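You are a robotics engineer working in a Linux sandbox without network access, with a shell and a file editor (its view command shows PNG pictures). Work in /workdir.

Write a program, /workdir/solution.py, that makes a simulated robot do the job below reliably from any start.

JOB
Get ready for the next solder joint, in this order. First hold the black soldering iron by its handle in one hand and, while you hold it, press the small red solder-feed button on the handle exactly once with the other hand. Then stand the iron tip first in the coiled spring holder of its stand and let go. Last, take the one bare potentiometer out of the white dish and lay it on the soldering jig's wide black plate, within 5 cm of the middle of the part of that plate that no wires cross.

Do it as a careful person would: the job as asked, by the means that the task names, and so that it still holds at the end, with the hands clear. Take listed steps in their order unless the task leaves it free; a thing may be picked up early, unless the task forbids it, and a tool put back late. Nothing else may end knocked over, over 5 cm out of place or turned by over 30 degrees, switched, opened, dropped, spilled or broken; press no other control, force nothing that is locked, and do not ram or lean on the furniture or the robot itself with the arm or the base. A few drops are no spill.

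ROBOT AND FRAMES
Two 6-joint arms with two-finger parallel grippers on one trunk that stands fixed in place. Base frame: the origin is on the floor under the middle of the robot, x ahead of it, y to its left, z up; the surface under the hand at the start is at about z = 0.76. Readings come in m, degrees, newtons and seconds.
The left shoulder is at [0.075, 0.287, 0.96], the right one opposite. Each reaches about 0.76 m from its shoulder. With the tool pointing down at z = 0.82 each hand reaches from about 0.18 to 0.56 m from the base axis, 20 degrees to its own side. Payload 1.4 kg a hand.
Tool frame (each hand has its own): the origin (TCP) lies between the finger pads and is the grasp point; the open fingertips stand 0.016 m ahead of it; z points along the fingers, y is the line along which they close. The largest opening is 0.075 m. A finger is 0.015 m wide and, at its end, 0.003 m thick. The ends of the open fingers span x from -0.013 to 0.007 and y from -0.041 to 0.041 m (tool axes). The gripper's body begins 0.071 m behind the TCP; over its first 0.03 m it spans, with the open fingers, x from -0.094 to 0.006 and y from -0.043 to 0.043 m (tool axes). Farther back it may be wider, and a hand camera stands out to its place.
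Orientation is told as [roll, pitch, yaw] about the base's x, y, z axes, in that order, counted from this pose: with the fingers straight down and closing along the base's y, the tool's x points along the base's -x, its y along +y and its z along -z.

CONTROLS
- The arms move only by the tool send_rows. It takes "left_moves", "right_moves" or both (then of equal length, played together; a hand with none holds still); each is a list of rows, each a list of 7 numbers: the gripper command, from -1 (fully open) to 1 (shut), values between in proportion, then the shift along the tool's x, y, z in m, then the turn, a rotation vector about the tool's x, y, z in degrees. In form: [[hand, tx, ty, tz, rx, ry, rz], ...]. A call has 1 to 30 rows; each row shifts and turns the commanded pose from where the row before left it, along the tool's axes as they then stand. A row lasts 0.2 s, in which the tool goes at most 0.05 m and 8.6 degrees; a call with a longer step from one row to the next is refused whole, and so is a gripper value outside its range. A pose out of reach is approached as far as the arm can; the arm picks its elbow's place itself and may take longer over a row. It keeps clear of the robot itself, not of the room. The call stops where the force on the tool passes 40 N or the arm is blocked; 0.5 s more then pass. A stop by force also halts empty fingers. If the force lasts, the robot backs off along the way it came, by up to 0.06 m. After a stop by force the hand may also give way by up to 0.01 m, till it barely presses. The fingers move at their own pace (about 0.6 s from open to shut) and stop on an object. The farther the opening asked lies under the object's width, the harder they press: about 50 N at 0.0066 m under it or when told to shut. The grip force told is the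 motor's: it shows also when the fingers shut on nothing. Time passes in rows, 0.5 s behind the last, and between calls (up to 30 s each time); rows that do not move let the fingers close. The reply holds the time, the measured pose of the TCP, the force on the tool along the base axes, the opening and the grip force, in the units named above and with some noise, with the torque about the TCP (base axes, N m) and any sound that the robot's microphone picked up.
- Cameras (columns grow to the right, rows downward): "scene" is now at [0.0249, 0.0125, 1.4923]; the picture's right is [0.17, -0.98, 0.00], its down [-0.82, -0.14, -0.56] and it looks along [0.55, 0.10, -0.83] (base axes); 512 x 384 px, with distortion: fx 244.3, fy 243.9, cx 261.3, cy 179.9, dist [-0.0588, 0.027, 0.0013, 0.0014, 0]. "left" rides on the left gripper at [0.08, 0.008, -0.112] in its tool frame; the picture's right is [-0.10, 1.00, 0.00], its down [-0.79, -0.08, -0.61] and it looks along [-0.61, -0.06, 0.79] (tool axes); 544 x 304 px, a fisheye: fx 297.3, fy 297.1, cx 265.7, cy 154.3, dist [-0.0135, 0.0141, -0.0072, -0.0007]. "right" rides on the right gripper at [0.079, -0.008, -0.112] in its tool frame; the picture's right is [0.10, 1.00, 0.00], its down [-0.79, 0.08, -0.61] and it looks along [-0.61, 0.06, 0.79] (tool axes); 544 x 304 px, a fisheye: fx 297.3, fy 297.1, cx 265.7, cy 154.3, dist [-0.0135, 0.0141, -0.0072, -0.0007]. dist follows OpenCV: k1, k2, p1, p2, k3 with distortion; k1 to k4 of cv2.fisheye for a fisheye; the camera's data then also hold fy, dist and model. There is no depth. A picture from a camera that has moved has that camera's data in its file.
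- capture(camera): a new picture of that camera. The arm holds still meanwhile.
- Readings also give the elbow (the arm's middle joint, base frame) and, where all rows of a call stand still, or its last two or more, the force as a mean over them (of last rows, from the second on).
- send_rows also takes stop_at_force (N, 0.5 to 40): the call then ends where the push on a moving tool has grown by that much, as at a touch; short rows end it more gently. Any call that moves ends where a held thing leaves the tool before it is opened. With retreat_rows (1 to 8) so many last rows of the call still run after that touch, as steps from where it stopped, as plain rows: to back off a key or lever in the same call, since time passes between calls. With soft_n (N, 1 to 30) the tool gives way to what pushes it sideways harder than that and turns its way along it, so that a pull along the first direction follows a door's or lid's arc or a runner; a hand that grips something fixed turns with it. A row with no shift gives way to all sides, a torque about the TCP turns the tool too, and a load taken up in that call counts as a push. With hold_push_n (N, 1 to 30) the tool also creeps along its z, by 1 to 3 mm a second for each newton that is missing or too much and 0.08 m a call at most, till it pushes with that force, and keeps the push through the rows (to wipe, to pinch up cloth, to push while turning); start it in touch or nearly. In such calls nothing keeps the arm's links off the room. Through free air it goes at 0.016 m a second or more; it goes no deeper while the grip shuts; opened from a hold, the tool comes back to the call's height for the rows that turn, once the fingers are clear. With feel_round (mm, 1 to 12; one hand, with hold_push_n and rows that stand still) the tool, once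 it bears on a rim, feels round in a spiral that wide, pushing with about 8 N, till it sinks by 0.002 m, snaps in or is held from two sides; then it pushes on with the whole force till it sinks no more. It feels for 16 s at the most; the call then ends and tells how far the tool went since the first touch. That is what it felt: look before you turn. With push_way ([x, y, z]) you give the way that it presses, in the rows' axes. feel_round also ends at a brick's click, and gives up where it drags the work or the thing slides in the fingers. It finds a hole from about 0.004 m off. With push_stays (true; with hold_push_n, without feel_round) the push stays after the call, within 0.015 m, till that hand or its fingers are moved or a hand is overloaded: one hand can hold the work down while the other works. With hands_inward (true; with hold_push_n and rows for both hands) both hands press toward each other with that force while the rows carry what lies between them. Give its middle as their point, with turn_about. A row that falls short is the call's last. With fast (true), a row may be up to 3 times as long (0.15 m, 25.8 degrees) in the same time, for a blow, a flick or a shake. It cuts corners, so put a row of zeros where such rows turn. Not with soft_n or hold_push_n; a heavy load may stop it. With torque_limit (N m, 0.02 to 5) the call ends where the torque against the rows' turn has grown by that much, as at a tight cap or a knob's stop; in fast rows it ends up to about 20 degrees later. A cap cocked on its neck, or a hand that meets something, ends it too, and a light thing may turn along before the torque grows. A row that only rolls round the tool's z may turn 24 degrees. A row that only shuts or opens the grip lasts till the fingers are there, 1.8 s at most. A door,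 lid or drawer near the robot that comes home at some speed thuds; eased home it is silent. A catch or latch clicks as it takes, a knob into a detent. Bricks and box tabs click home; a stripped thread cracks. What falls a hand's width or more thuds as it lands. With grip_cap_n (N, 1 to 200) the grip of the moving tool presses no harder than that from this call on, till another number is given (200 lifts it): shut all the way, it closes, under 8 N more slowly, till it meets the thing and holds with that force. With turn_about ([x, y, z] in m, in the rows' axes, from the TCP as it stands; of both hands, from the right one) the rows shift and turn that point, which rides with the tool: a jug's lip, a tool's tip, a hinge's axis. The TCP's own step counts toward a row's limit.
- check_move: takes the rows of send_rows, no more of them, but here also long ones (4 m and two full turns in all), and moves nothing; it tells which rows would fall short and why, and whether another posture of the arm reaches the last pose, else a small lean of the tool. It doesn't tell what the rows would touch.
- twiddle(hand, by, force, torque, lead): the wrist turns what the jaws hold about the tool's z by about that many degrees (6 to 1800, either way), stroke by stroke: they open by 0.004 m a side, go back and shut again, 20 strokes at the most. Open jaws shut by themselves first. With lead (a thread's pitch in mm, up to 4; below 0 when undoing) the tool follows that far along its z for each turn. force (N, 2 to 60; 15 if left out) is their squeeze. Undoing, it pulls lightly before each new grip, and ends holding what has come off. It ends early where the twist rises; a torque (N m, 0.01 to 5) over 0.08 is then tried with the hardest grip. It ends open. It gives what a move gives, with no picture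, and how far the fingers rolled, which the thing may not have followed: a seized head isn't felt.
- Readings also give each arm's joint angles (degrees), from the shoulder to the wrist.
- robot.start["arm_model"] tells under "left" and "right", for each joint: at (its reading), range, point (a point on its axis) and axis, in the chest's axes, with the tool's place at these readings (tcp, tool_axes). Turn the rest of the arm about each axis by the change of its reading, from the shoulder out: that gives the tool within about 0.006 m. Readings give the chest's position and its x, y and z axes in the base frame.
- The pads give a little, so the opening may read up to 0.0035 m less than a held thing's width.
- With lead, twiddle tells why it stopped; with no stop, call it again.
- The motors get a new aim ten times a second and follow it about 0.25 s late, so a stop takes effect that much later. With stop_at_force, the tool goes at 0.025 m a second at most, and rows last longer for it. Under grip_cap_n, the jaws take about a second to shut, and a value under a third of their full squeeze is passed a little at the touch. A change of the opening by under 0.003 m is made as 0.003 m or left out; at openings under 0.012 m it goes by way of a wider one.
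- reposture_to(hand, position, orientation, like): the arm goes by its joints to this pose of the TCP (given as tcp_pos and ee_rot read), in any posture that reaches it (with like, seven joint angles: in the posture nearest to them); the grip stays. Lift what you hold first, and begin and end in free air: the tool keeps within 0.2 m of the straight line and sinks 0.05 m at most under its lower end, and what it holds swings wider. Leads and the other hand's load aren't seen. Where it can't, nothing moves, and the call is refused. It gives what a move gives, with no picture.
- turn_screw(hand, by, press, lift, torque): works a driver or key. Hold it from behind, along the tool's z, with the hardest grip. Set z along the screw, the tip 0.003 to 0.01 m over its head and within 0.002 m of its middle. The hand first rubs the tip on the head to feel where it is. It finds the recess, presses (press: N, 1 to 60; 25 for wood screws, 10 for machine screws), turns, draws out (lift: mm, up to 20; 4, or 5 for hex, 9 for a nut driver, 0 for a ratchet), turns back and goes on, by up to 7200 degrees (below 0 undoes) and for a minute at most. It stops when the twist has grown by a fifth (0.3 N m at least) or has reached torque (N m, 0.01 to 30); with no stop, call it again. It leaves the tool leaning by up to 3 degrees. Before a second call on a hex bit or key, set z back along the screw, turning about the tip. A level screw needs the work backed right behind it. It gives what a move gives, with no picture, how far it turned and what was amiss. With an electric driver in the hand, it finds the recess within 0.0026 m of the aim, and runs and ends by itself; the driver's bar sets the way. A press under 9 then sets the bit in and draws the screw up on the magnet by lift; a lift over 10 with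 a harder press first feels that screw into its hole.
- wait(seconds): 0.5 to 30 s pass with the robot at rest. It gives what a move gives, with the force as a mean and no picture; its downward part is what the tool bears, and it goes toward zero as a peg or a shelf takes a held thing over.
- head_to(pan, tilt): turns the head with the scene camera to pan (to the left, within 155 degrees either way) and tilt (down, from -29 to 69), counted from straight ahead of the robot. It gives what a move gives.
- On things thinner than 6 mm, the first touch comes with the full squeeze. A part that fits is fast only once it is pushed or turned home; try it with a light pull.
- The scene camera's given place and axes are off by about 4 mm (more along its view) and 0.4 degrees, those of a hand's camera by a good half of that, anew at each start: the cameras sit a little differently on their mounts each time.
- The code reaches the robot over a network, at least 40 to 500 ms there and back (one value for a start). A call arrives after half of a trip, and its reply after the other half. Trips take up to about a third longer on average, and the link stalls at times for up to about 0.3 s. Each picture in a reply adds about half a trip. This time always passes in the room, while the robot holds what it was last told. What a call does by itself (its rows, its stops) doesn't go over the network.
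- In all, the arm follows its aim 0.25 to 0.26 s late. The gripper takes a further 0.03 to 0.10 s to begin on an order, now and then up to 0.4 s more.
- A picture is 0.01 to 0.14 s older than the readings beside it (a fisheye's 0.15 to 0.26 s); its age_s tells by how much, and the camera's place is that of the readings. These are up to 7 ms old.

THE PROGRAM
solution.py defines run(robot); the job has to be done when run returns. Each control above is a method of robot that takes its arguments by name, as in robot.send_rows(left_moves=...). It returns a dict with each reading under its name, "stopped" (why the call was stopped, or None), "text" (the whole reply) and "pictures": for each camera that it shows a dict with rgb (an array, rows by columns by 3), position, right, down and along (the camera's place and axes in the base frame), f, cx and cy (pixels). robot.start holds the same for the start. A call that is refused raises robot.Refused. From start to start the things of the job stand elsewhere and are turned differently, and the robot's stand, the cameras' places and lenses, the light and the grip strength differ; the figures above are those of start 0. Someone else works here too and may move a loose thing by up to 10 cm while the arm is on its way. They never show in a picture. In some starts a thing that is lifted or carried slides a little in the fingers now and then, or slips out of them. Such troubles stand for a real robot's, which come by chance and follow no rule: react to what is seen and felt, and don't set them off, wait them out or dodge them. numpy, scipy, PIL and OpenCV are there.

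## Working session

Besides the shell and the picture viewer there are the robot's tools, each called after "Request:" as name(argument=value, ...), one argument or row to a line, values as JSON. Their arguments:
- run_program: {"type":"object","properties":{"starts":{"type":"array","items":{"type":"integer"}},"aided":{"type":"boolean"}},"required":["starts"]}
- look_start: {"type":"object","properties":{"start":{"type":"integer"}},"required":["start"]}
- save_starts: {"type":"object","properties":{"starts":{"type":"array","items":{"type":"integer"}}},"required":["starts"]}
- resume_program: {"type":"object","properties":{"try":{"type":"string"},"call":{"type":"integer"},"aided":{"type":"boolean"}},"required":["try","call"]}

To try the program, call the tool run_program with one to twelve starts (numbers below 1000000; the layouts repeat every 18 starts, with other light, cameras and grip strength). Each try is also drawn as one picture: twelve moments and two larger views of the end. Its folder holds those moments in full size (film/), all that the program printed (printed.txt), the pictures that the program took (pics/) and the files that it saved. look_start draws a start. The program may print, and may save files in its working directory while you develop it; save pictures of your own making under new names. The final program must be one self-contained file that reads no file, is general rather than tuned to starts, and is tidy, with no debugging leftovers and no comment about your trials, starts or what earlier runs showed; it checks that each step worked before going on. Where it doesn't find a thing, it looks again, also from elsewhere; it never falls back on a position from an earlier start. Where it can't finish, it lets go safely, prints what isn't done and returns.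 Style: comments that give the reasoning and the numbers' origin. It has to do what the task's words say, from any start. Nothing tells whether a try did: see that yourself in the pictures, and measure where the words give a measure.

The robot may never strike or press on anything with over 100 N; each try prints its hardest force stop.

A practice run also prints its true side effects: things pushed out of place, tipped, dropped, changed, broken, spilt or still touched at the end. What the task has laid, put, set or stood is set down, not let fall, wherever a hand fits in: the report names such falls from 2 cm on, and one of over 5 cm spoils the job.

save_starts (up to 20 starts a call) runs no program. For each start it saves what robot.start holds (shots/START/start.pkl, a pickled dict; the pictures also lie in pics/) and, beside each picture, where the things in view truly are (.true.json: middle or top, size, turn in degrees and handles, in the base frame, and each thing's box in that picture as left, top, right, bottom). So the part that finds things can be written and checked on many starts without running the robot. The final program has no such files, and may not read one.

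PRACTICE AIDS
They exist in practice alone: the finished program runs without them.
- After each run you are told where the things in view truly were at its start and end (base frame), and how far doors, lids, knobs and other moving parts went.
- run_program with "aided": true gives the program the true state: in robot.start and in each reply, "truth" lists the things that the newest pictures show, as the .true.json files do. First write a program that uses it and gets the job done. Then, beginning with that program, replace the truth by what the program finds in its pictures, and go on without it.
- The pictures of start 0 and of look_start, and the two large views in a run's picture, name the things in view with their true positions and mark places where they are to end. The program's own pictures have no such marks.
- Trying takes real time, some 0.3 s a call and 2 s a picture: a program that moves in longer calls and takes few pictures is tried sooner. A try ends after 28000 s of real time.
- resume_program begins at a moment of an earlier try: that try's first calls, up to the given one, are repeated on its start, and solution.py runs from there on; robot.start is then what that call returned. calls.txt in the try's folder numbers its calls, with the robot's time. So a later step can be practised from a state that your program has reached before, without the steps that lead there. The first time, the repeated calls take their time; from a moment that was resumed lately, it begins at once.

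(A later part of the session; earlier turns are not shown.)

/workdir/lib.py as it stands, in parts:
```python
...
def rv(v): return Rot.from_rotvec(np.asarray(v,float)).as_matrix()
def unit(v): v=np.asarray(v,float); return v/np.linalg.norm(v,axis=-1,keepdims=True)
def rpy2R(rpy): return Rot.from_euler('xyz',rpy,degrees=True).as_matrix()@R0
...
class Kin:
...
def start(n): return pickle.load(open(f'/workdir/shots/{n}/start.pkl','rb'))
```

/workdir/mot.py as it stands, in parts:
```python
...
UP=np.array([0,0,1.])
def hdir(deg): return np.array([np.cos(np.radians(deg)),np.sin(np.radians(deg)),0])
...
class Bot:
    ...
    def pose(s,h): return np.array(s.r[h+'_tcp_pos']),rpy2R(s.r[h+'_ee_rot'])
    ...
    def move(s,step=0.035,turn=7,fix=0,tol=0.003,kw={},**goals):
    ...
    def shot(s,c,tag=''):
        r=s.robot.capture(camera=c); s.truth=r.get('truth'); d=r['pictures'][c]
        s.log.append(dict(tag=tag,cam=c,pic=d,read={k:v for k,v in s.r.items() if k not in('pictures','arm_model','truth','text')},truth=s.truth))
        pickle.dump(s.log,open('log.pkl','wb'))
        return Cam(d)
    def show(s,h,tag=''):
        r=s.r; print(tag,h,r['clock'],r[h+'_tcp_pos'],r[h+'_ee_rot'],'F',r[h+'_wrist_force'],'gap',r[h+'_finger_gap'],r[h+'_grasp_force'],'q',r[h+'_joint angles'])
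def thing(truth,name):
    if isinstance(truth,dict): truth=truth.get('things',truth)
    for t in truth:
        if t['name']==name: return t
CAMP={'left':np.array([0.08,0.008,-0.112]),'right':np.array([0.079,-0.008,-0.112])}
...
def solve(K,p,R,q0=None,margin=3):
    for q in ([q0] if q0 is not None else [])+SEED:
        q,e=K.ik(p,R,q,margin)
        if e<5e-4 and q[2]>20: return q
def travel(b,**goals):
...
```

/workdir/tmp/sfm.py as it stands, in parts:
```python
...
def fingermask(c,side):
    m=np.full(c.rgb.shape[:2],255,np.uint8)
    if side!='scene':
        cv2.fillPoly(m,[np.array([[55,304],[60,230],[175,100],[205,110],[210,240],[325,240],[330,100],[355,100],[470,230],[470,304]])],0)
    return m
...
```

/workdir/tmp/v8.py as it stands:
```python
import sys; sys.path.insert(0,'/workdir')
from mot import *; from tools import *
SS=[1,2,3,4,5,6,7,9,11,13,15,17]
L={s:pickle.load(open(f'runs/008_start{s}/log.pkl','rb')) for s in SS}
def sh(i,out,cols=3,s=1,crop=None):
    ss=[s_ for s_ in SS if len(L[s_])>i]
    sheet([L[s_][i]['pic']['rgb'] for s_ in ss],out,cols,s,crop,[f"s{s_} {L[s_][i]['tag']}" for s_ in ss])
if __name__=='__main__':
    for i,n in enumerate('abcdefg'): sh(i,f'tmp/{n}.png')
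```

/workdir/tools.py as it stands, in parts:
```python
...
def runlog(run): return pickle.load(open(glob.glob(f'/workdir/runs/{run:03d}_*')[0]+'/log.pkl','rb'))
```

View /workdir/tmp/a.png

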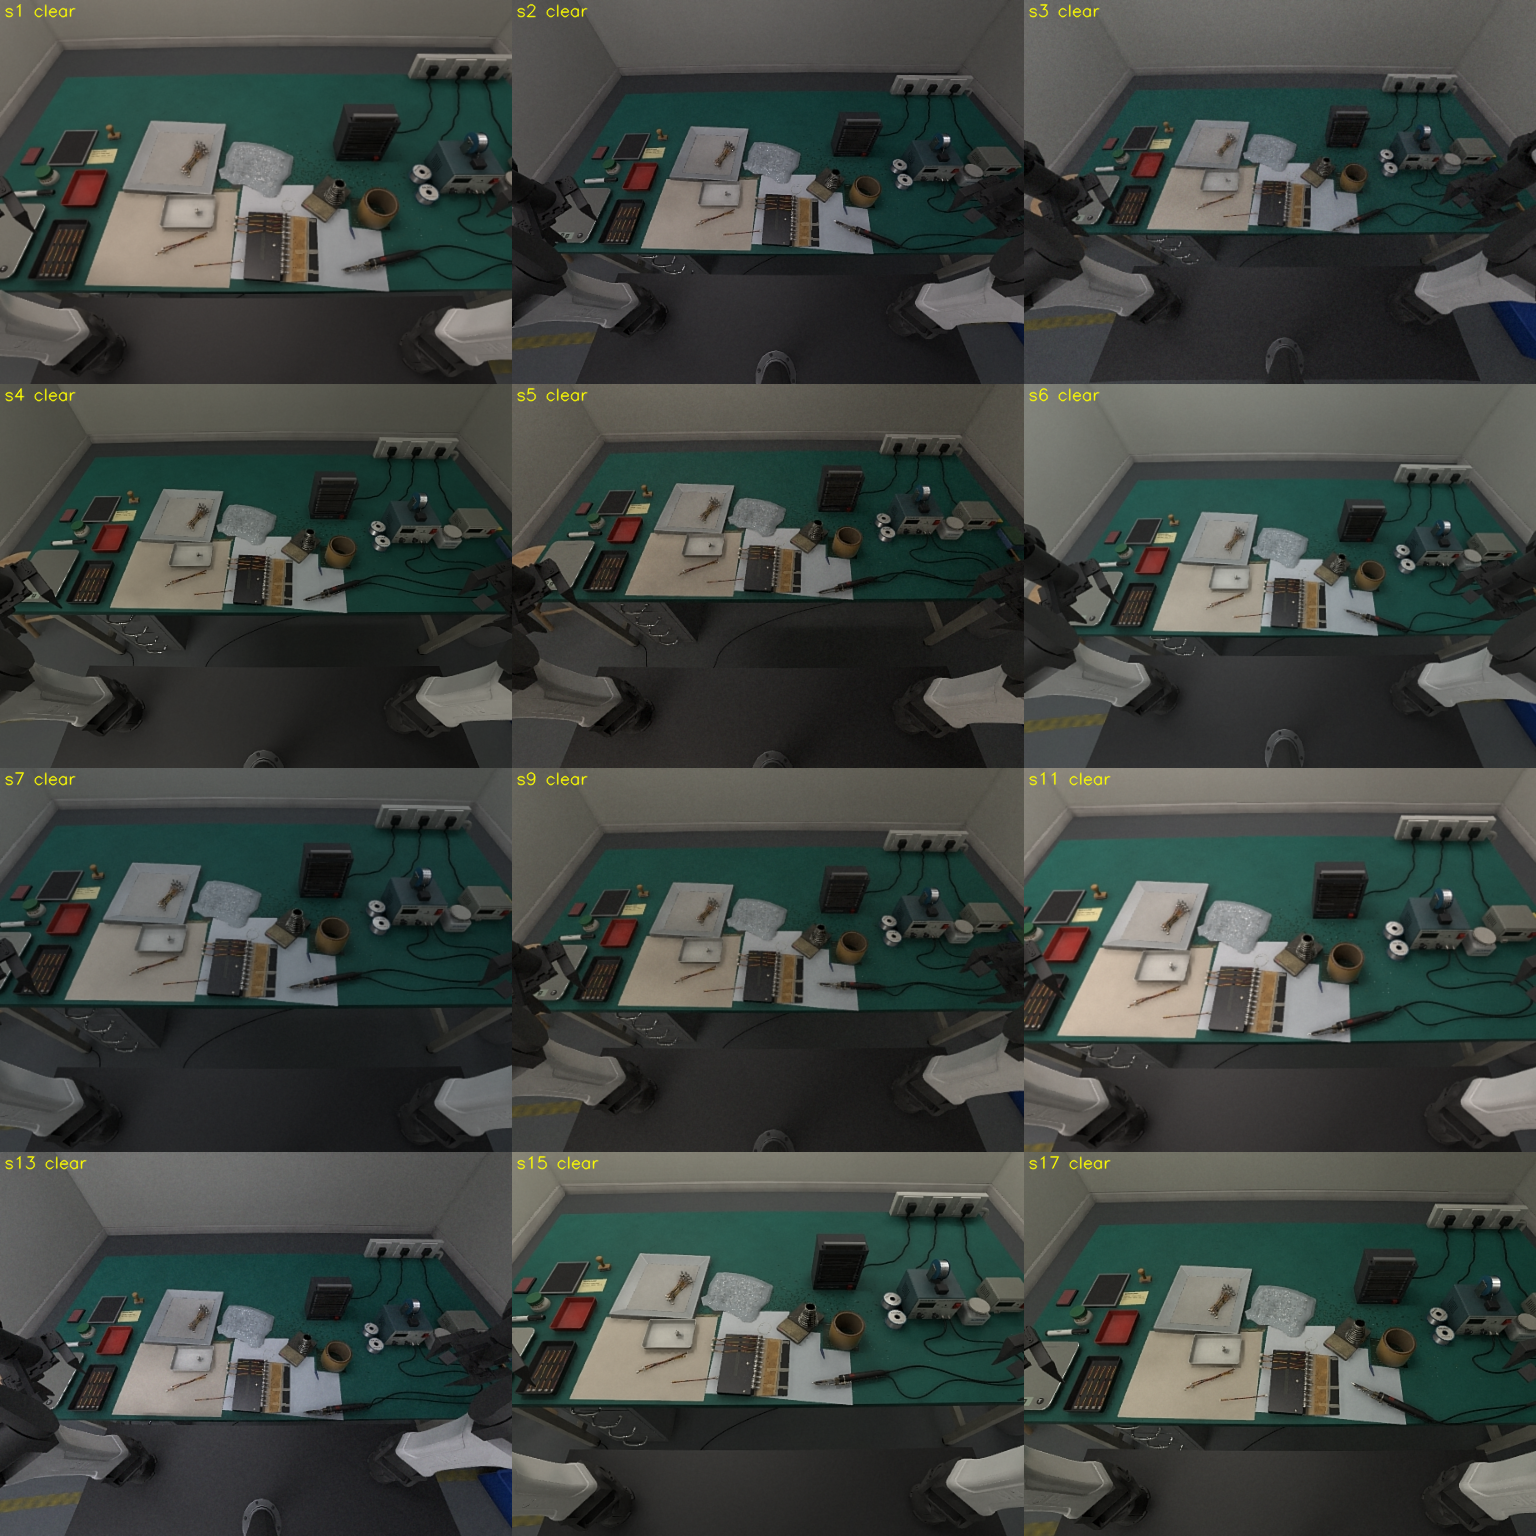

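View /workdir/tmp/b.png

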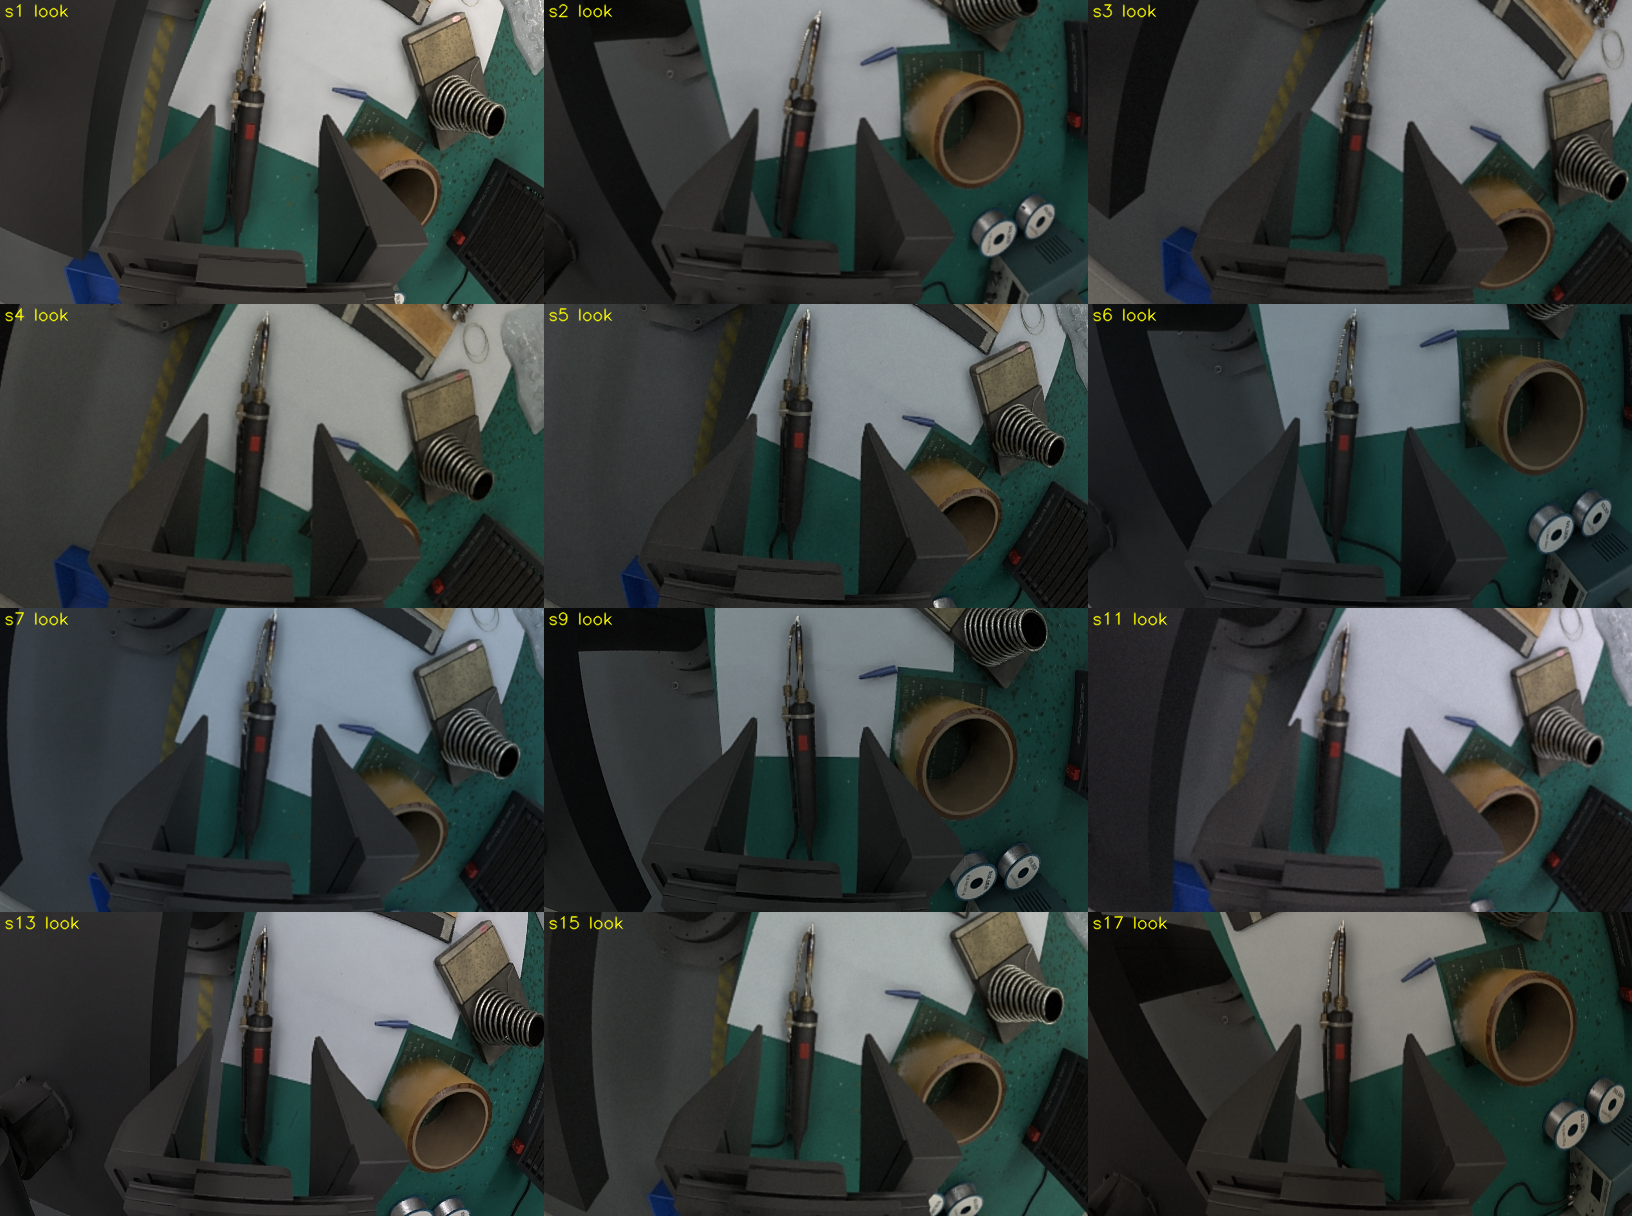

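View /workdir/tmp/d.png

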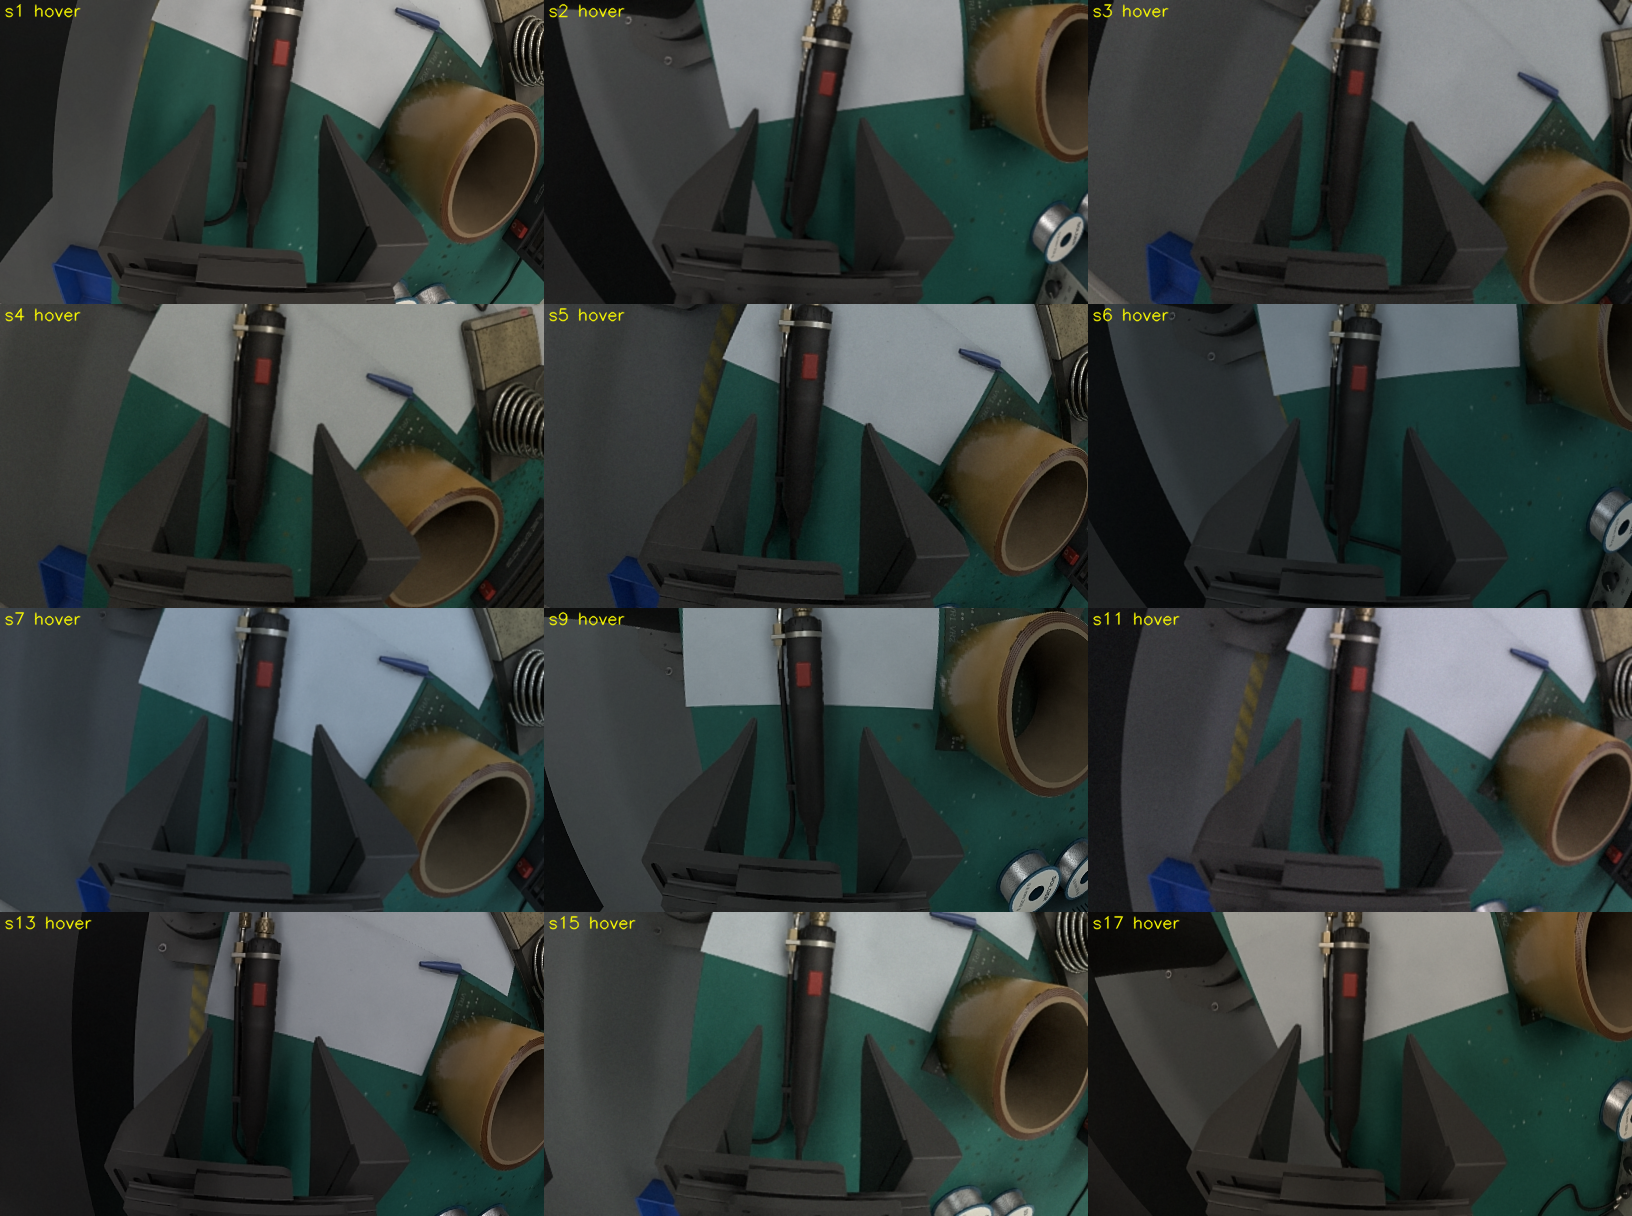

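View /workdir/tmp/e.png

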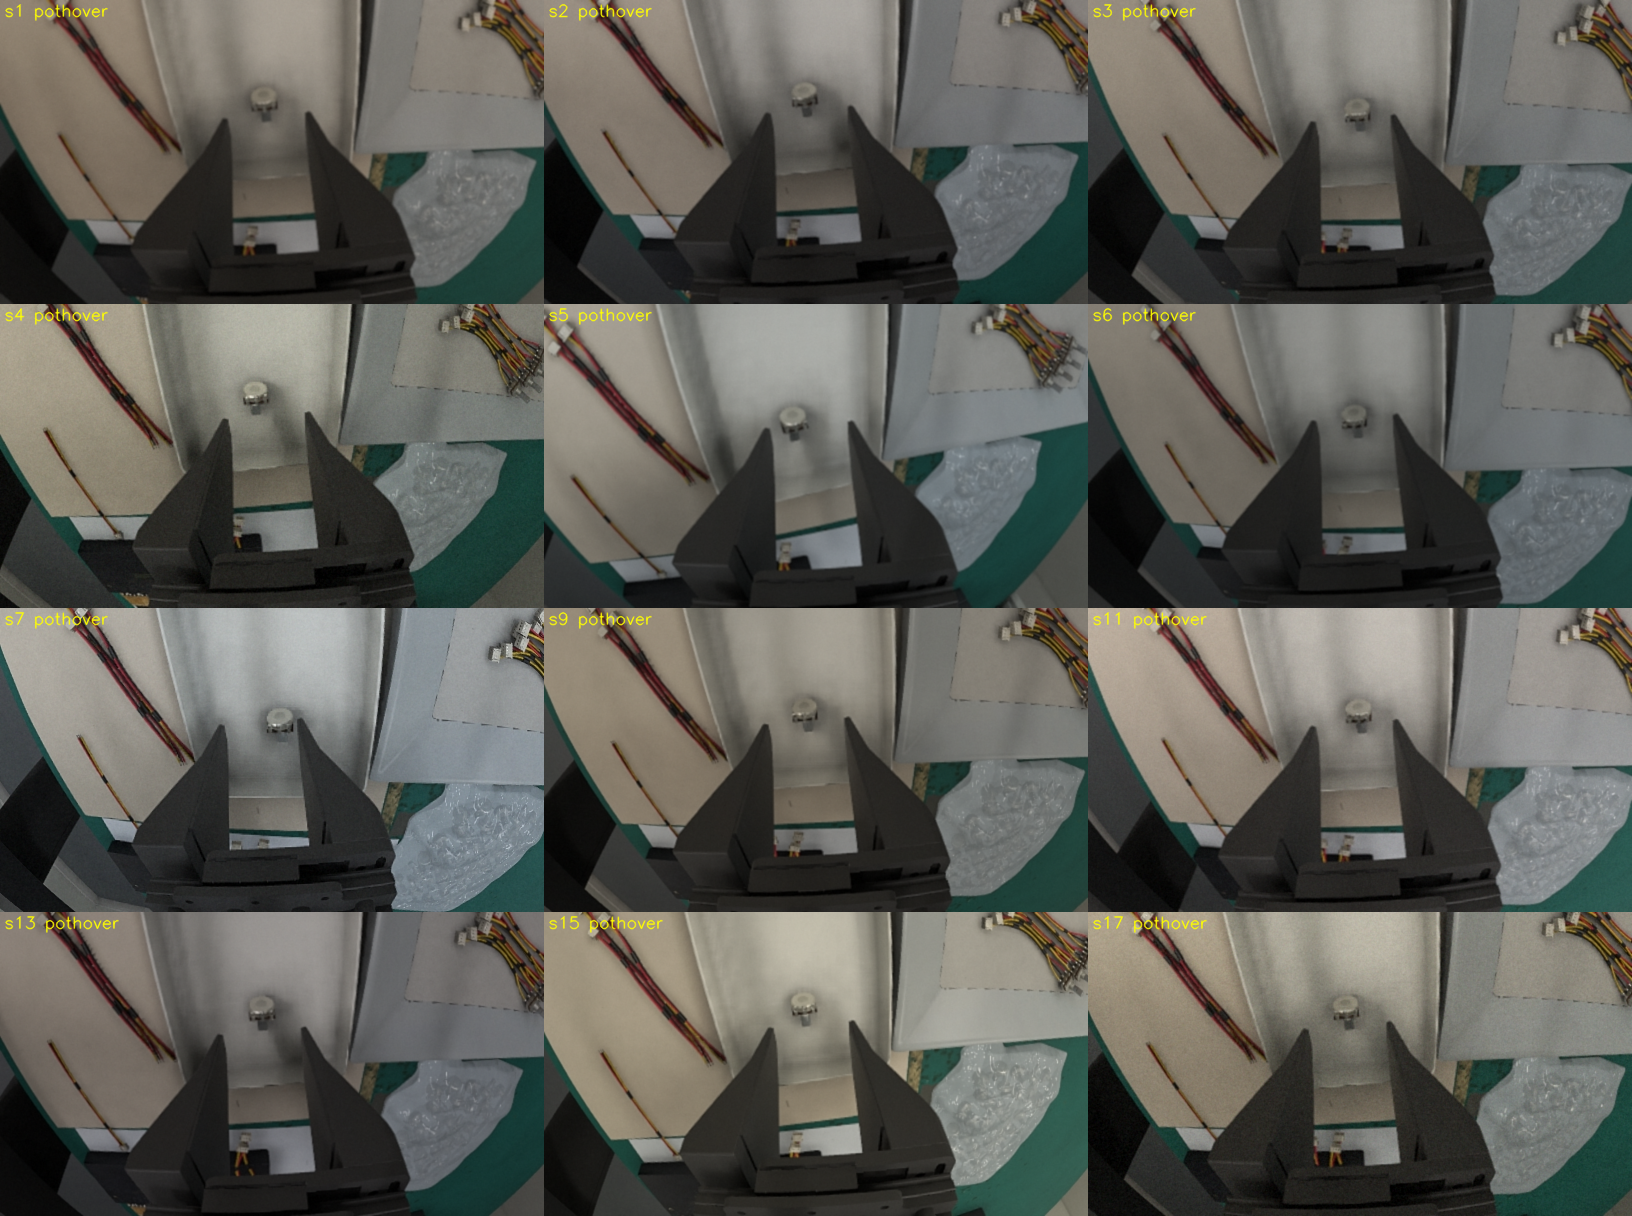

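View /workdir/tmp/f.png

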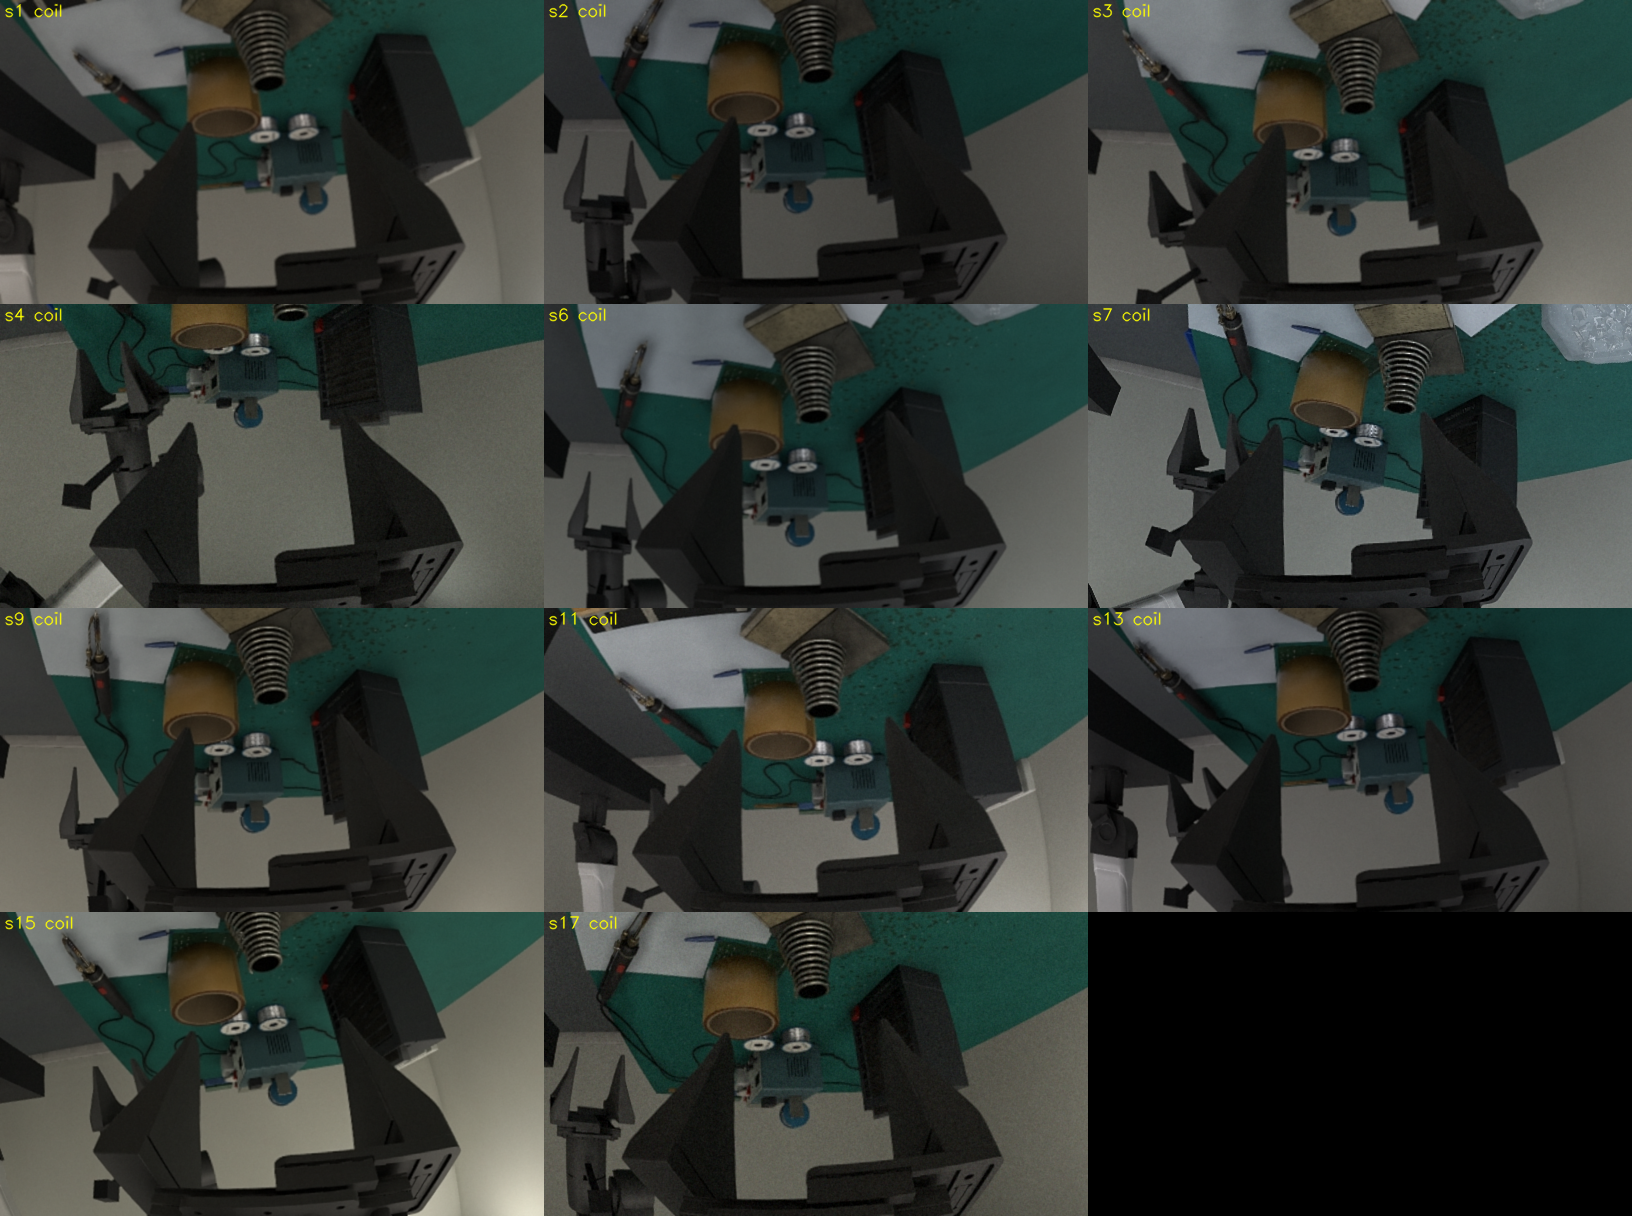

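```bash
cd /workdir; cat > tmp/play.py <<'E'
import sys; sys.path.insert(0,'/workdir'); sys.path.insert(0,'/workdir/tmp')
from v8 import *
from sfm import fingermask
import copy
sift=cv2.SIFT_create(contrastThreshold=0.01)
def F(c):
    g=cv2.cvtColor(c.rgb,cv2.COLOR_RGB2GRAY); g=(255*(g/255.)**0.6).astype(np.uint8)
    k,d=sift.detectAndCompute(g,fingermask(c,'left')); return np.array([p.pt for p in k]),d
np.set_printoptions(precision=2)
for s in SS:
    if len(L[s])<11: continue
    C=[Cam(L[s][i]['pic']) for i in (5,7,8,9,10)]
    f=[F(c) for c in C]; out=[]
    for j in range(1,5):
        mm=cv2.BFMatcher().knnMatch(f[0][1],f[j][1],k=2)
        g=np.array([(a.queryIdx,a.trainIdx) for a,b in mm if a.distance<0.7*b.distance])
        a=C[0].ray(f[0][0][g[:,0]]); b=C[j].ray(f[j][0][g[:,1]])
        keep=(np.linalg.norm(f[0][0][g[:,0]]-f[j][0][g[:,1]],axis=1)>0.0)&(a[:,2]<-0.1)
        a,b=a[keep],b[keep]
        X=C[0].p+a*((0.79-C[0].p[2])/a[:,2])[:,None]
        def res(w): return ((b@rv(w).T-unit(X-C[j].p))*300).ravel()
        r=least_squares(res,np.zeros(3),loss='cauchy',f_scale=1)
        out.append(f"{np.degrees(r.x)} n{len(a)}")
    print(s,*out,' d',1000*(C[4].p-C[0].p))
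E
python3 tmp/play.py; python3 -c "
import sys; sys.path.insert(0,'/workdir')
from tools import *
for r in (4,5,6,7): print(r,[(i,e['cam'],e['tag']) for i,e in enumerate(runlog(r))])
"
```

```text
1 [-0.09  0.27 -0.19] n186 [ 1.57  0.69 -0.35] n131 [-1.24 -0.88 -0.04] n110 [ 0.17  0.28 -0.36] n182  d [ 0.2  1.4 -4.7]
2 [-0.86 -0.15 -0.  ] n151 [ 0.07 -0.5  -0.32] n129 [-1.59 -1.03 -0.02] n76 [-0.07  0.27 -0.53] n159  d [ -1.8   1.  -14.1]
3 [ 1.47  1.92 -0.3 ] n188 [-3.79 -3.83  1.08] n161 [-2.67 -2.62 -0.21] n89 [ 0.32  0.81 -0.01] n185  d [-0.3  3.5 -5.1]
4 [-9.12 -2.11  2.65] n35 [-5.1  -3.26 -1.22] n41 [-8.1   0.42  2.35] n49 [-5.51 -4.88  0.2 ] n47  d [0.1 2.2 4.9]
6 [ 2.29  2.76 -0.72] n182 [ 1.39  1.25 -0.44] n156 [ 4.76  4.89 -0.81] n193 [-1.41 -0.76 -0.47] n205  d [-2.  -0.6 -5.1]
7 [ 2.45  5.59 -0.33] n194 [0.58 0.88 0.33] n126 [ 1.54  3.27 -0.68] n124 [ 0.39  1.13 -0.28] n138  d [ -1.1  -0.8 -13.1]
9 [ 0.28  0.83 -0.48] n171 [-0.76 -1.07  0.26] n173 [ 0.11  0.48 -0.67] n154 [ 0.95  1.38 -0.45] n178  d [ 3.2  2.9 -8. ]
11 [-0.11  0.54 -0.25] n126 [-0.7  -1.07  0.29] n148 [-0.58 -0.28 -0.41] n100 [-0.77 -0.22 -0.12] n182  d [-0.5  2.6 -3.8]
13 [-0.05  0.22 -0.53] n156 [ 0.41 -0.04  0.15] n99 [ 0.14  0.08 -0.19] n115 [-0.19  0.19 -0.23] n200  d [-0.8  1.9  2. ]
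15 [-4.57 -3.86  0.6 ] n165 [ 5.18  5.14 -1.9 ] n77 [-1.61 -1.33  0.18] n172 [-1.4  -0.91 -0.33] n154  d [0.8 1.6 5.8]
17 [-0.64  0.03 -0.18] n122 [ 0.16  0.21 -0.12] n116 [-1.66 -0.94 -0.75] n64 [-0.51  0.21 -0.38] n145  d [ 1.   1.2 -7.3]
4 [(0, 'right', ''), (1, 'right', ''), (2, 'left', 'touch'), (3, 'right', ''), (4, 'right', ''), (5, 'right', ''), (6, 'scene', ''), (7, 'left', ''), (8, 'scene', ''), (9, 'left', ''), (10, 'scene', ''), (11, 'right', ''), (12, 'left', ''), (13, 'scene', ''), (14, 'right', '')]
5 [(0, 'left', ''), (1, 'right', ''), (2, 'left', ''), (3, 'right', ''), (4, 'left', ''), (5, 'right', ''), (6, 'left', ''), (7, 'right', '')]
6 [(0, 'left', 'A empty'), (1, 'left', 'A high'), (2, 'right', ''), (3, 'scene', ''), (4, 'left', 'A low'), (5, 'scene', ''), (6, 'left', 'B low'), (7, 'scene', '')]
7 [(0, 'left', '0'), (1, 'left', '0'), (2, 'left', '+l'), (3, 'left', '+l'), (4, 'left', '-l'), (5, 'left', '-l'), (6, 'left', '+n'), (7, 'left', '+n'), (8, 'left', '-n'), (9, 'left', '-n'), (10, 'left', 'in'), (11, 'left', 'open'), (12, 'right', 'open'), (13, 'left', 'back'), (14, 'right', 'back'), (15, 'scene', '')]
```

```bash
cd /workdir; cat > solution.py <<'E'
import sys; sys.path.insert(0,'/workdir')
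from mot import *
def run(robot):
    robot.start0=robot.start
    b=Bot(robot); T=robot.start['truth']; KL,KR=Kin(robot.start,'left'),Kin(robot.start,'right')
    hold=np.array(thing(T,'spring holder')['top'])
    travel(b,right=[-45,0,100,75,90,30])
    M=hold+UP*0.065
    for tilt in (35,45,55):
        for az in (-85,-75,-65):
            Rv=rv(UP*np.radians(az))@rpy2R([0,-tilt,0]); d=unit(hdir(az)*np.cos(np.radians(30))-UP*np.sin(np.radians(30)))
            q=solve(KL,M-0.28*d-Rv@CAMP['left'],Rv)
            if q is not None: break
        if q is not None: break
    def three(tag):
        b.show('left',tag); b.shot('left',tag+'0'); b.r=robot.wait(seconds=0.5); b.show('left'); b.shot('left',tag+'1'); b.r=robot.wait(seconds=1.5); b.show('left'); b.shot('left',tag+'2')
    travel(b,left=q); three('a')
    p,R=b.pose('left')
    for d in ([0.025,0,0],[-0.025,0,0],[0,0,0.025],[0,0,0]):
        b.move(left=(p+d,R)); three('m')
E
```

```text
(no output)
```

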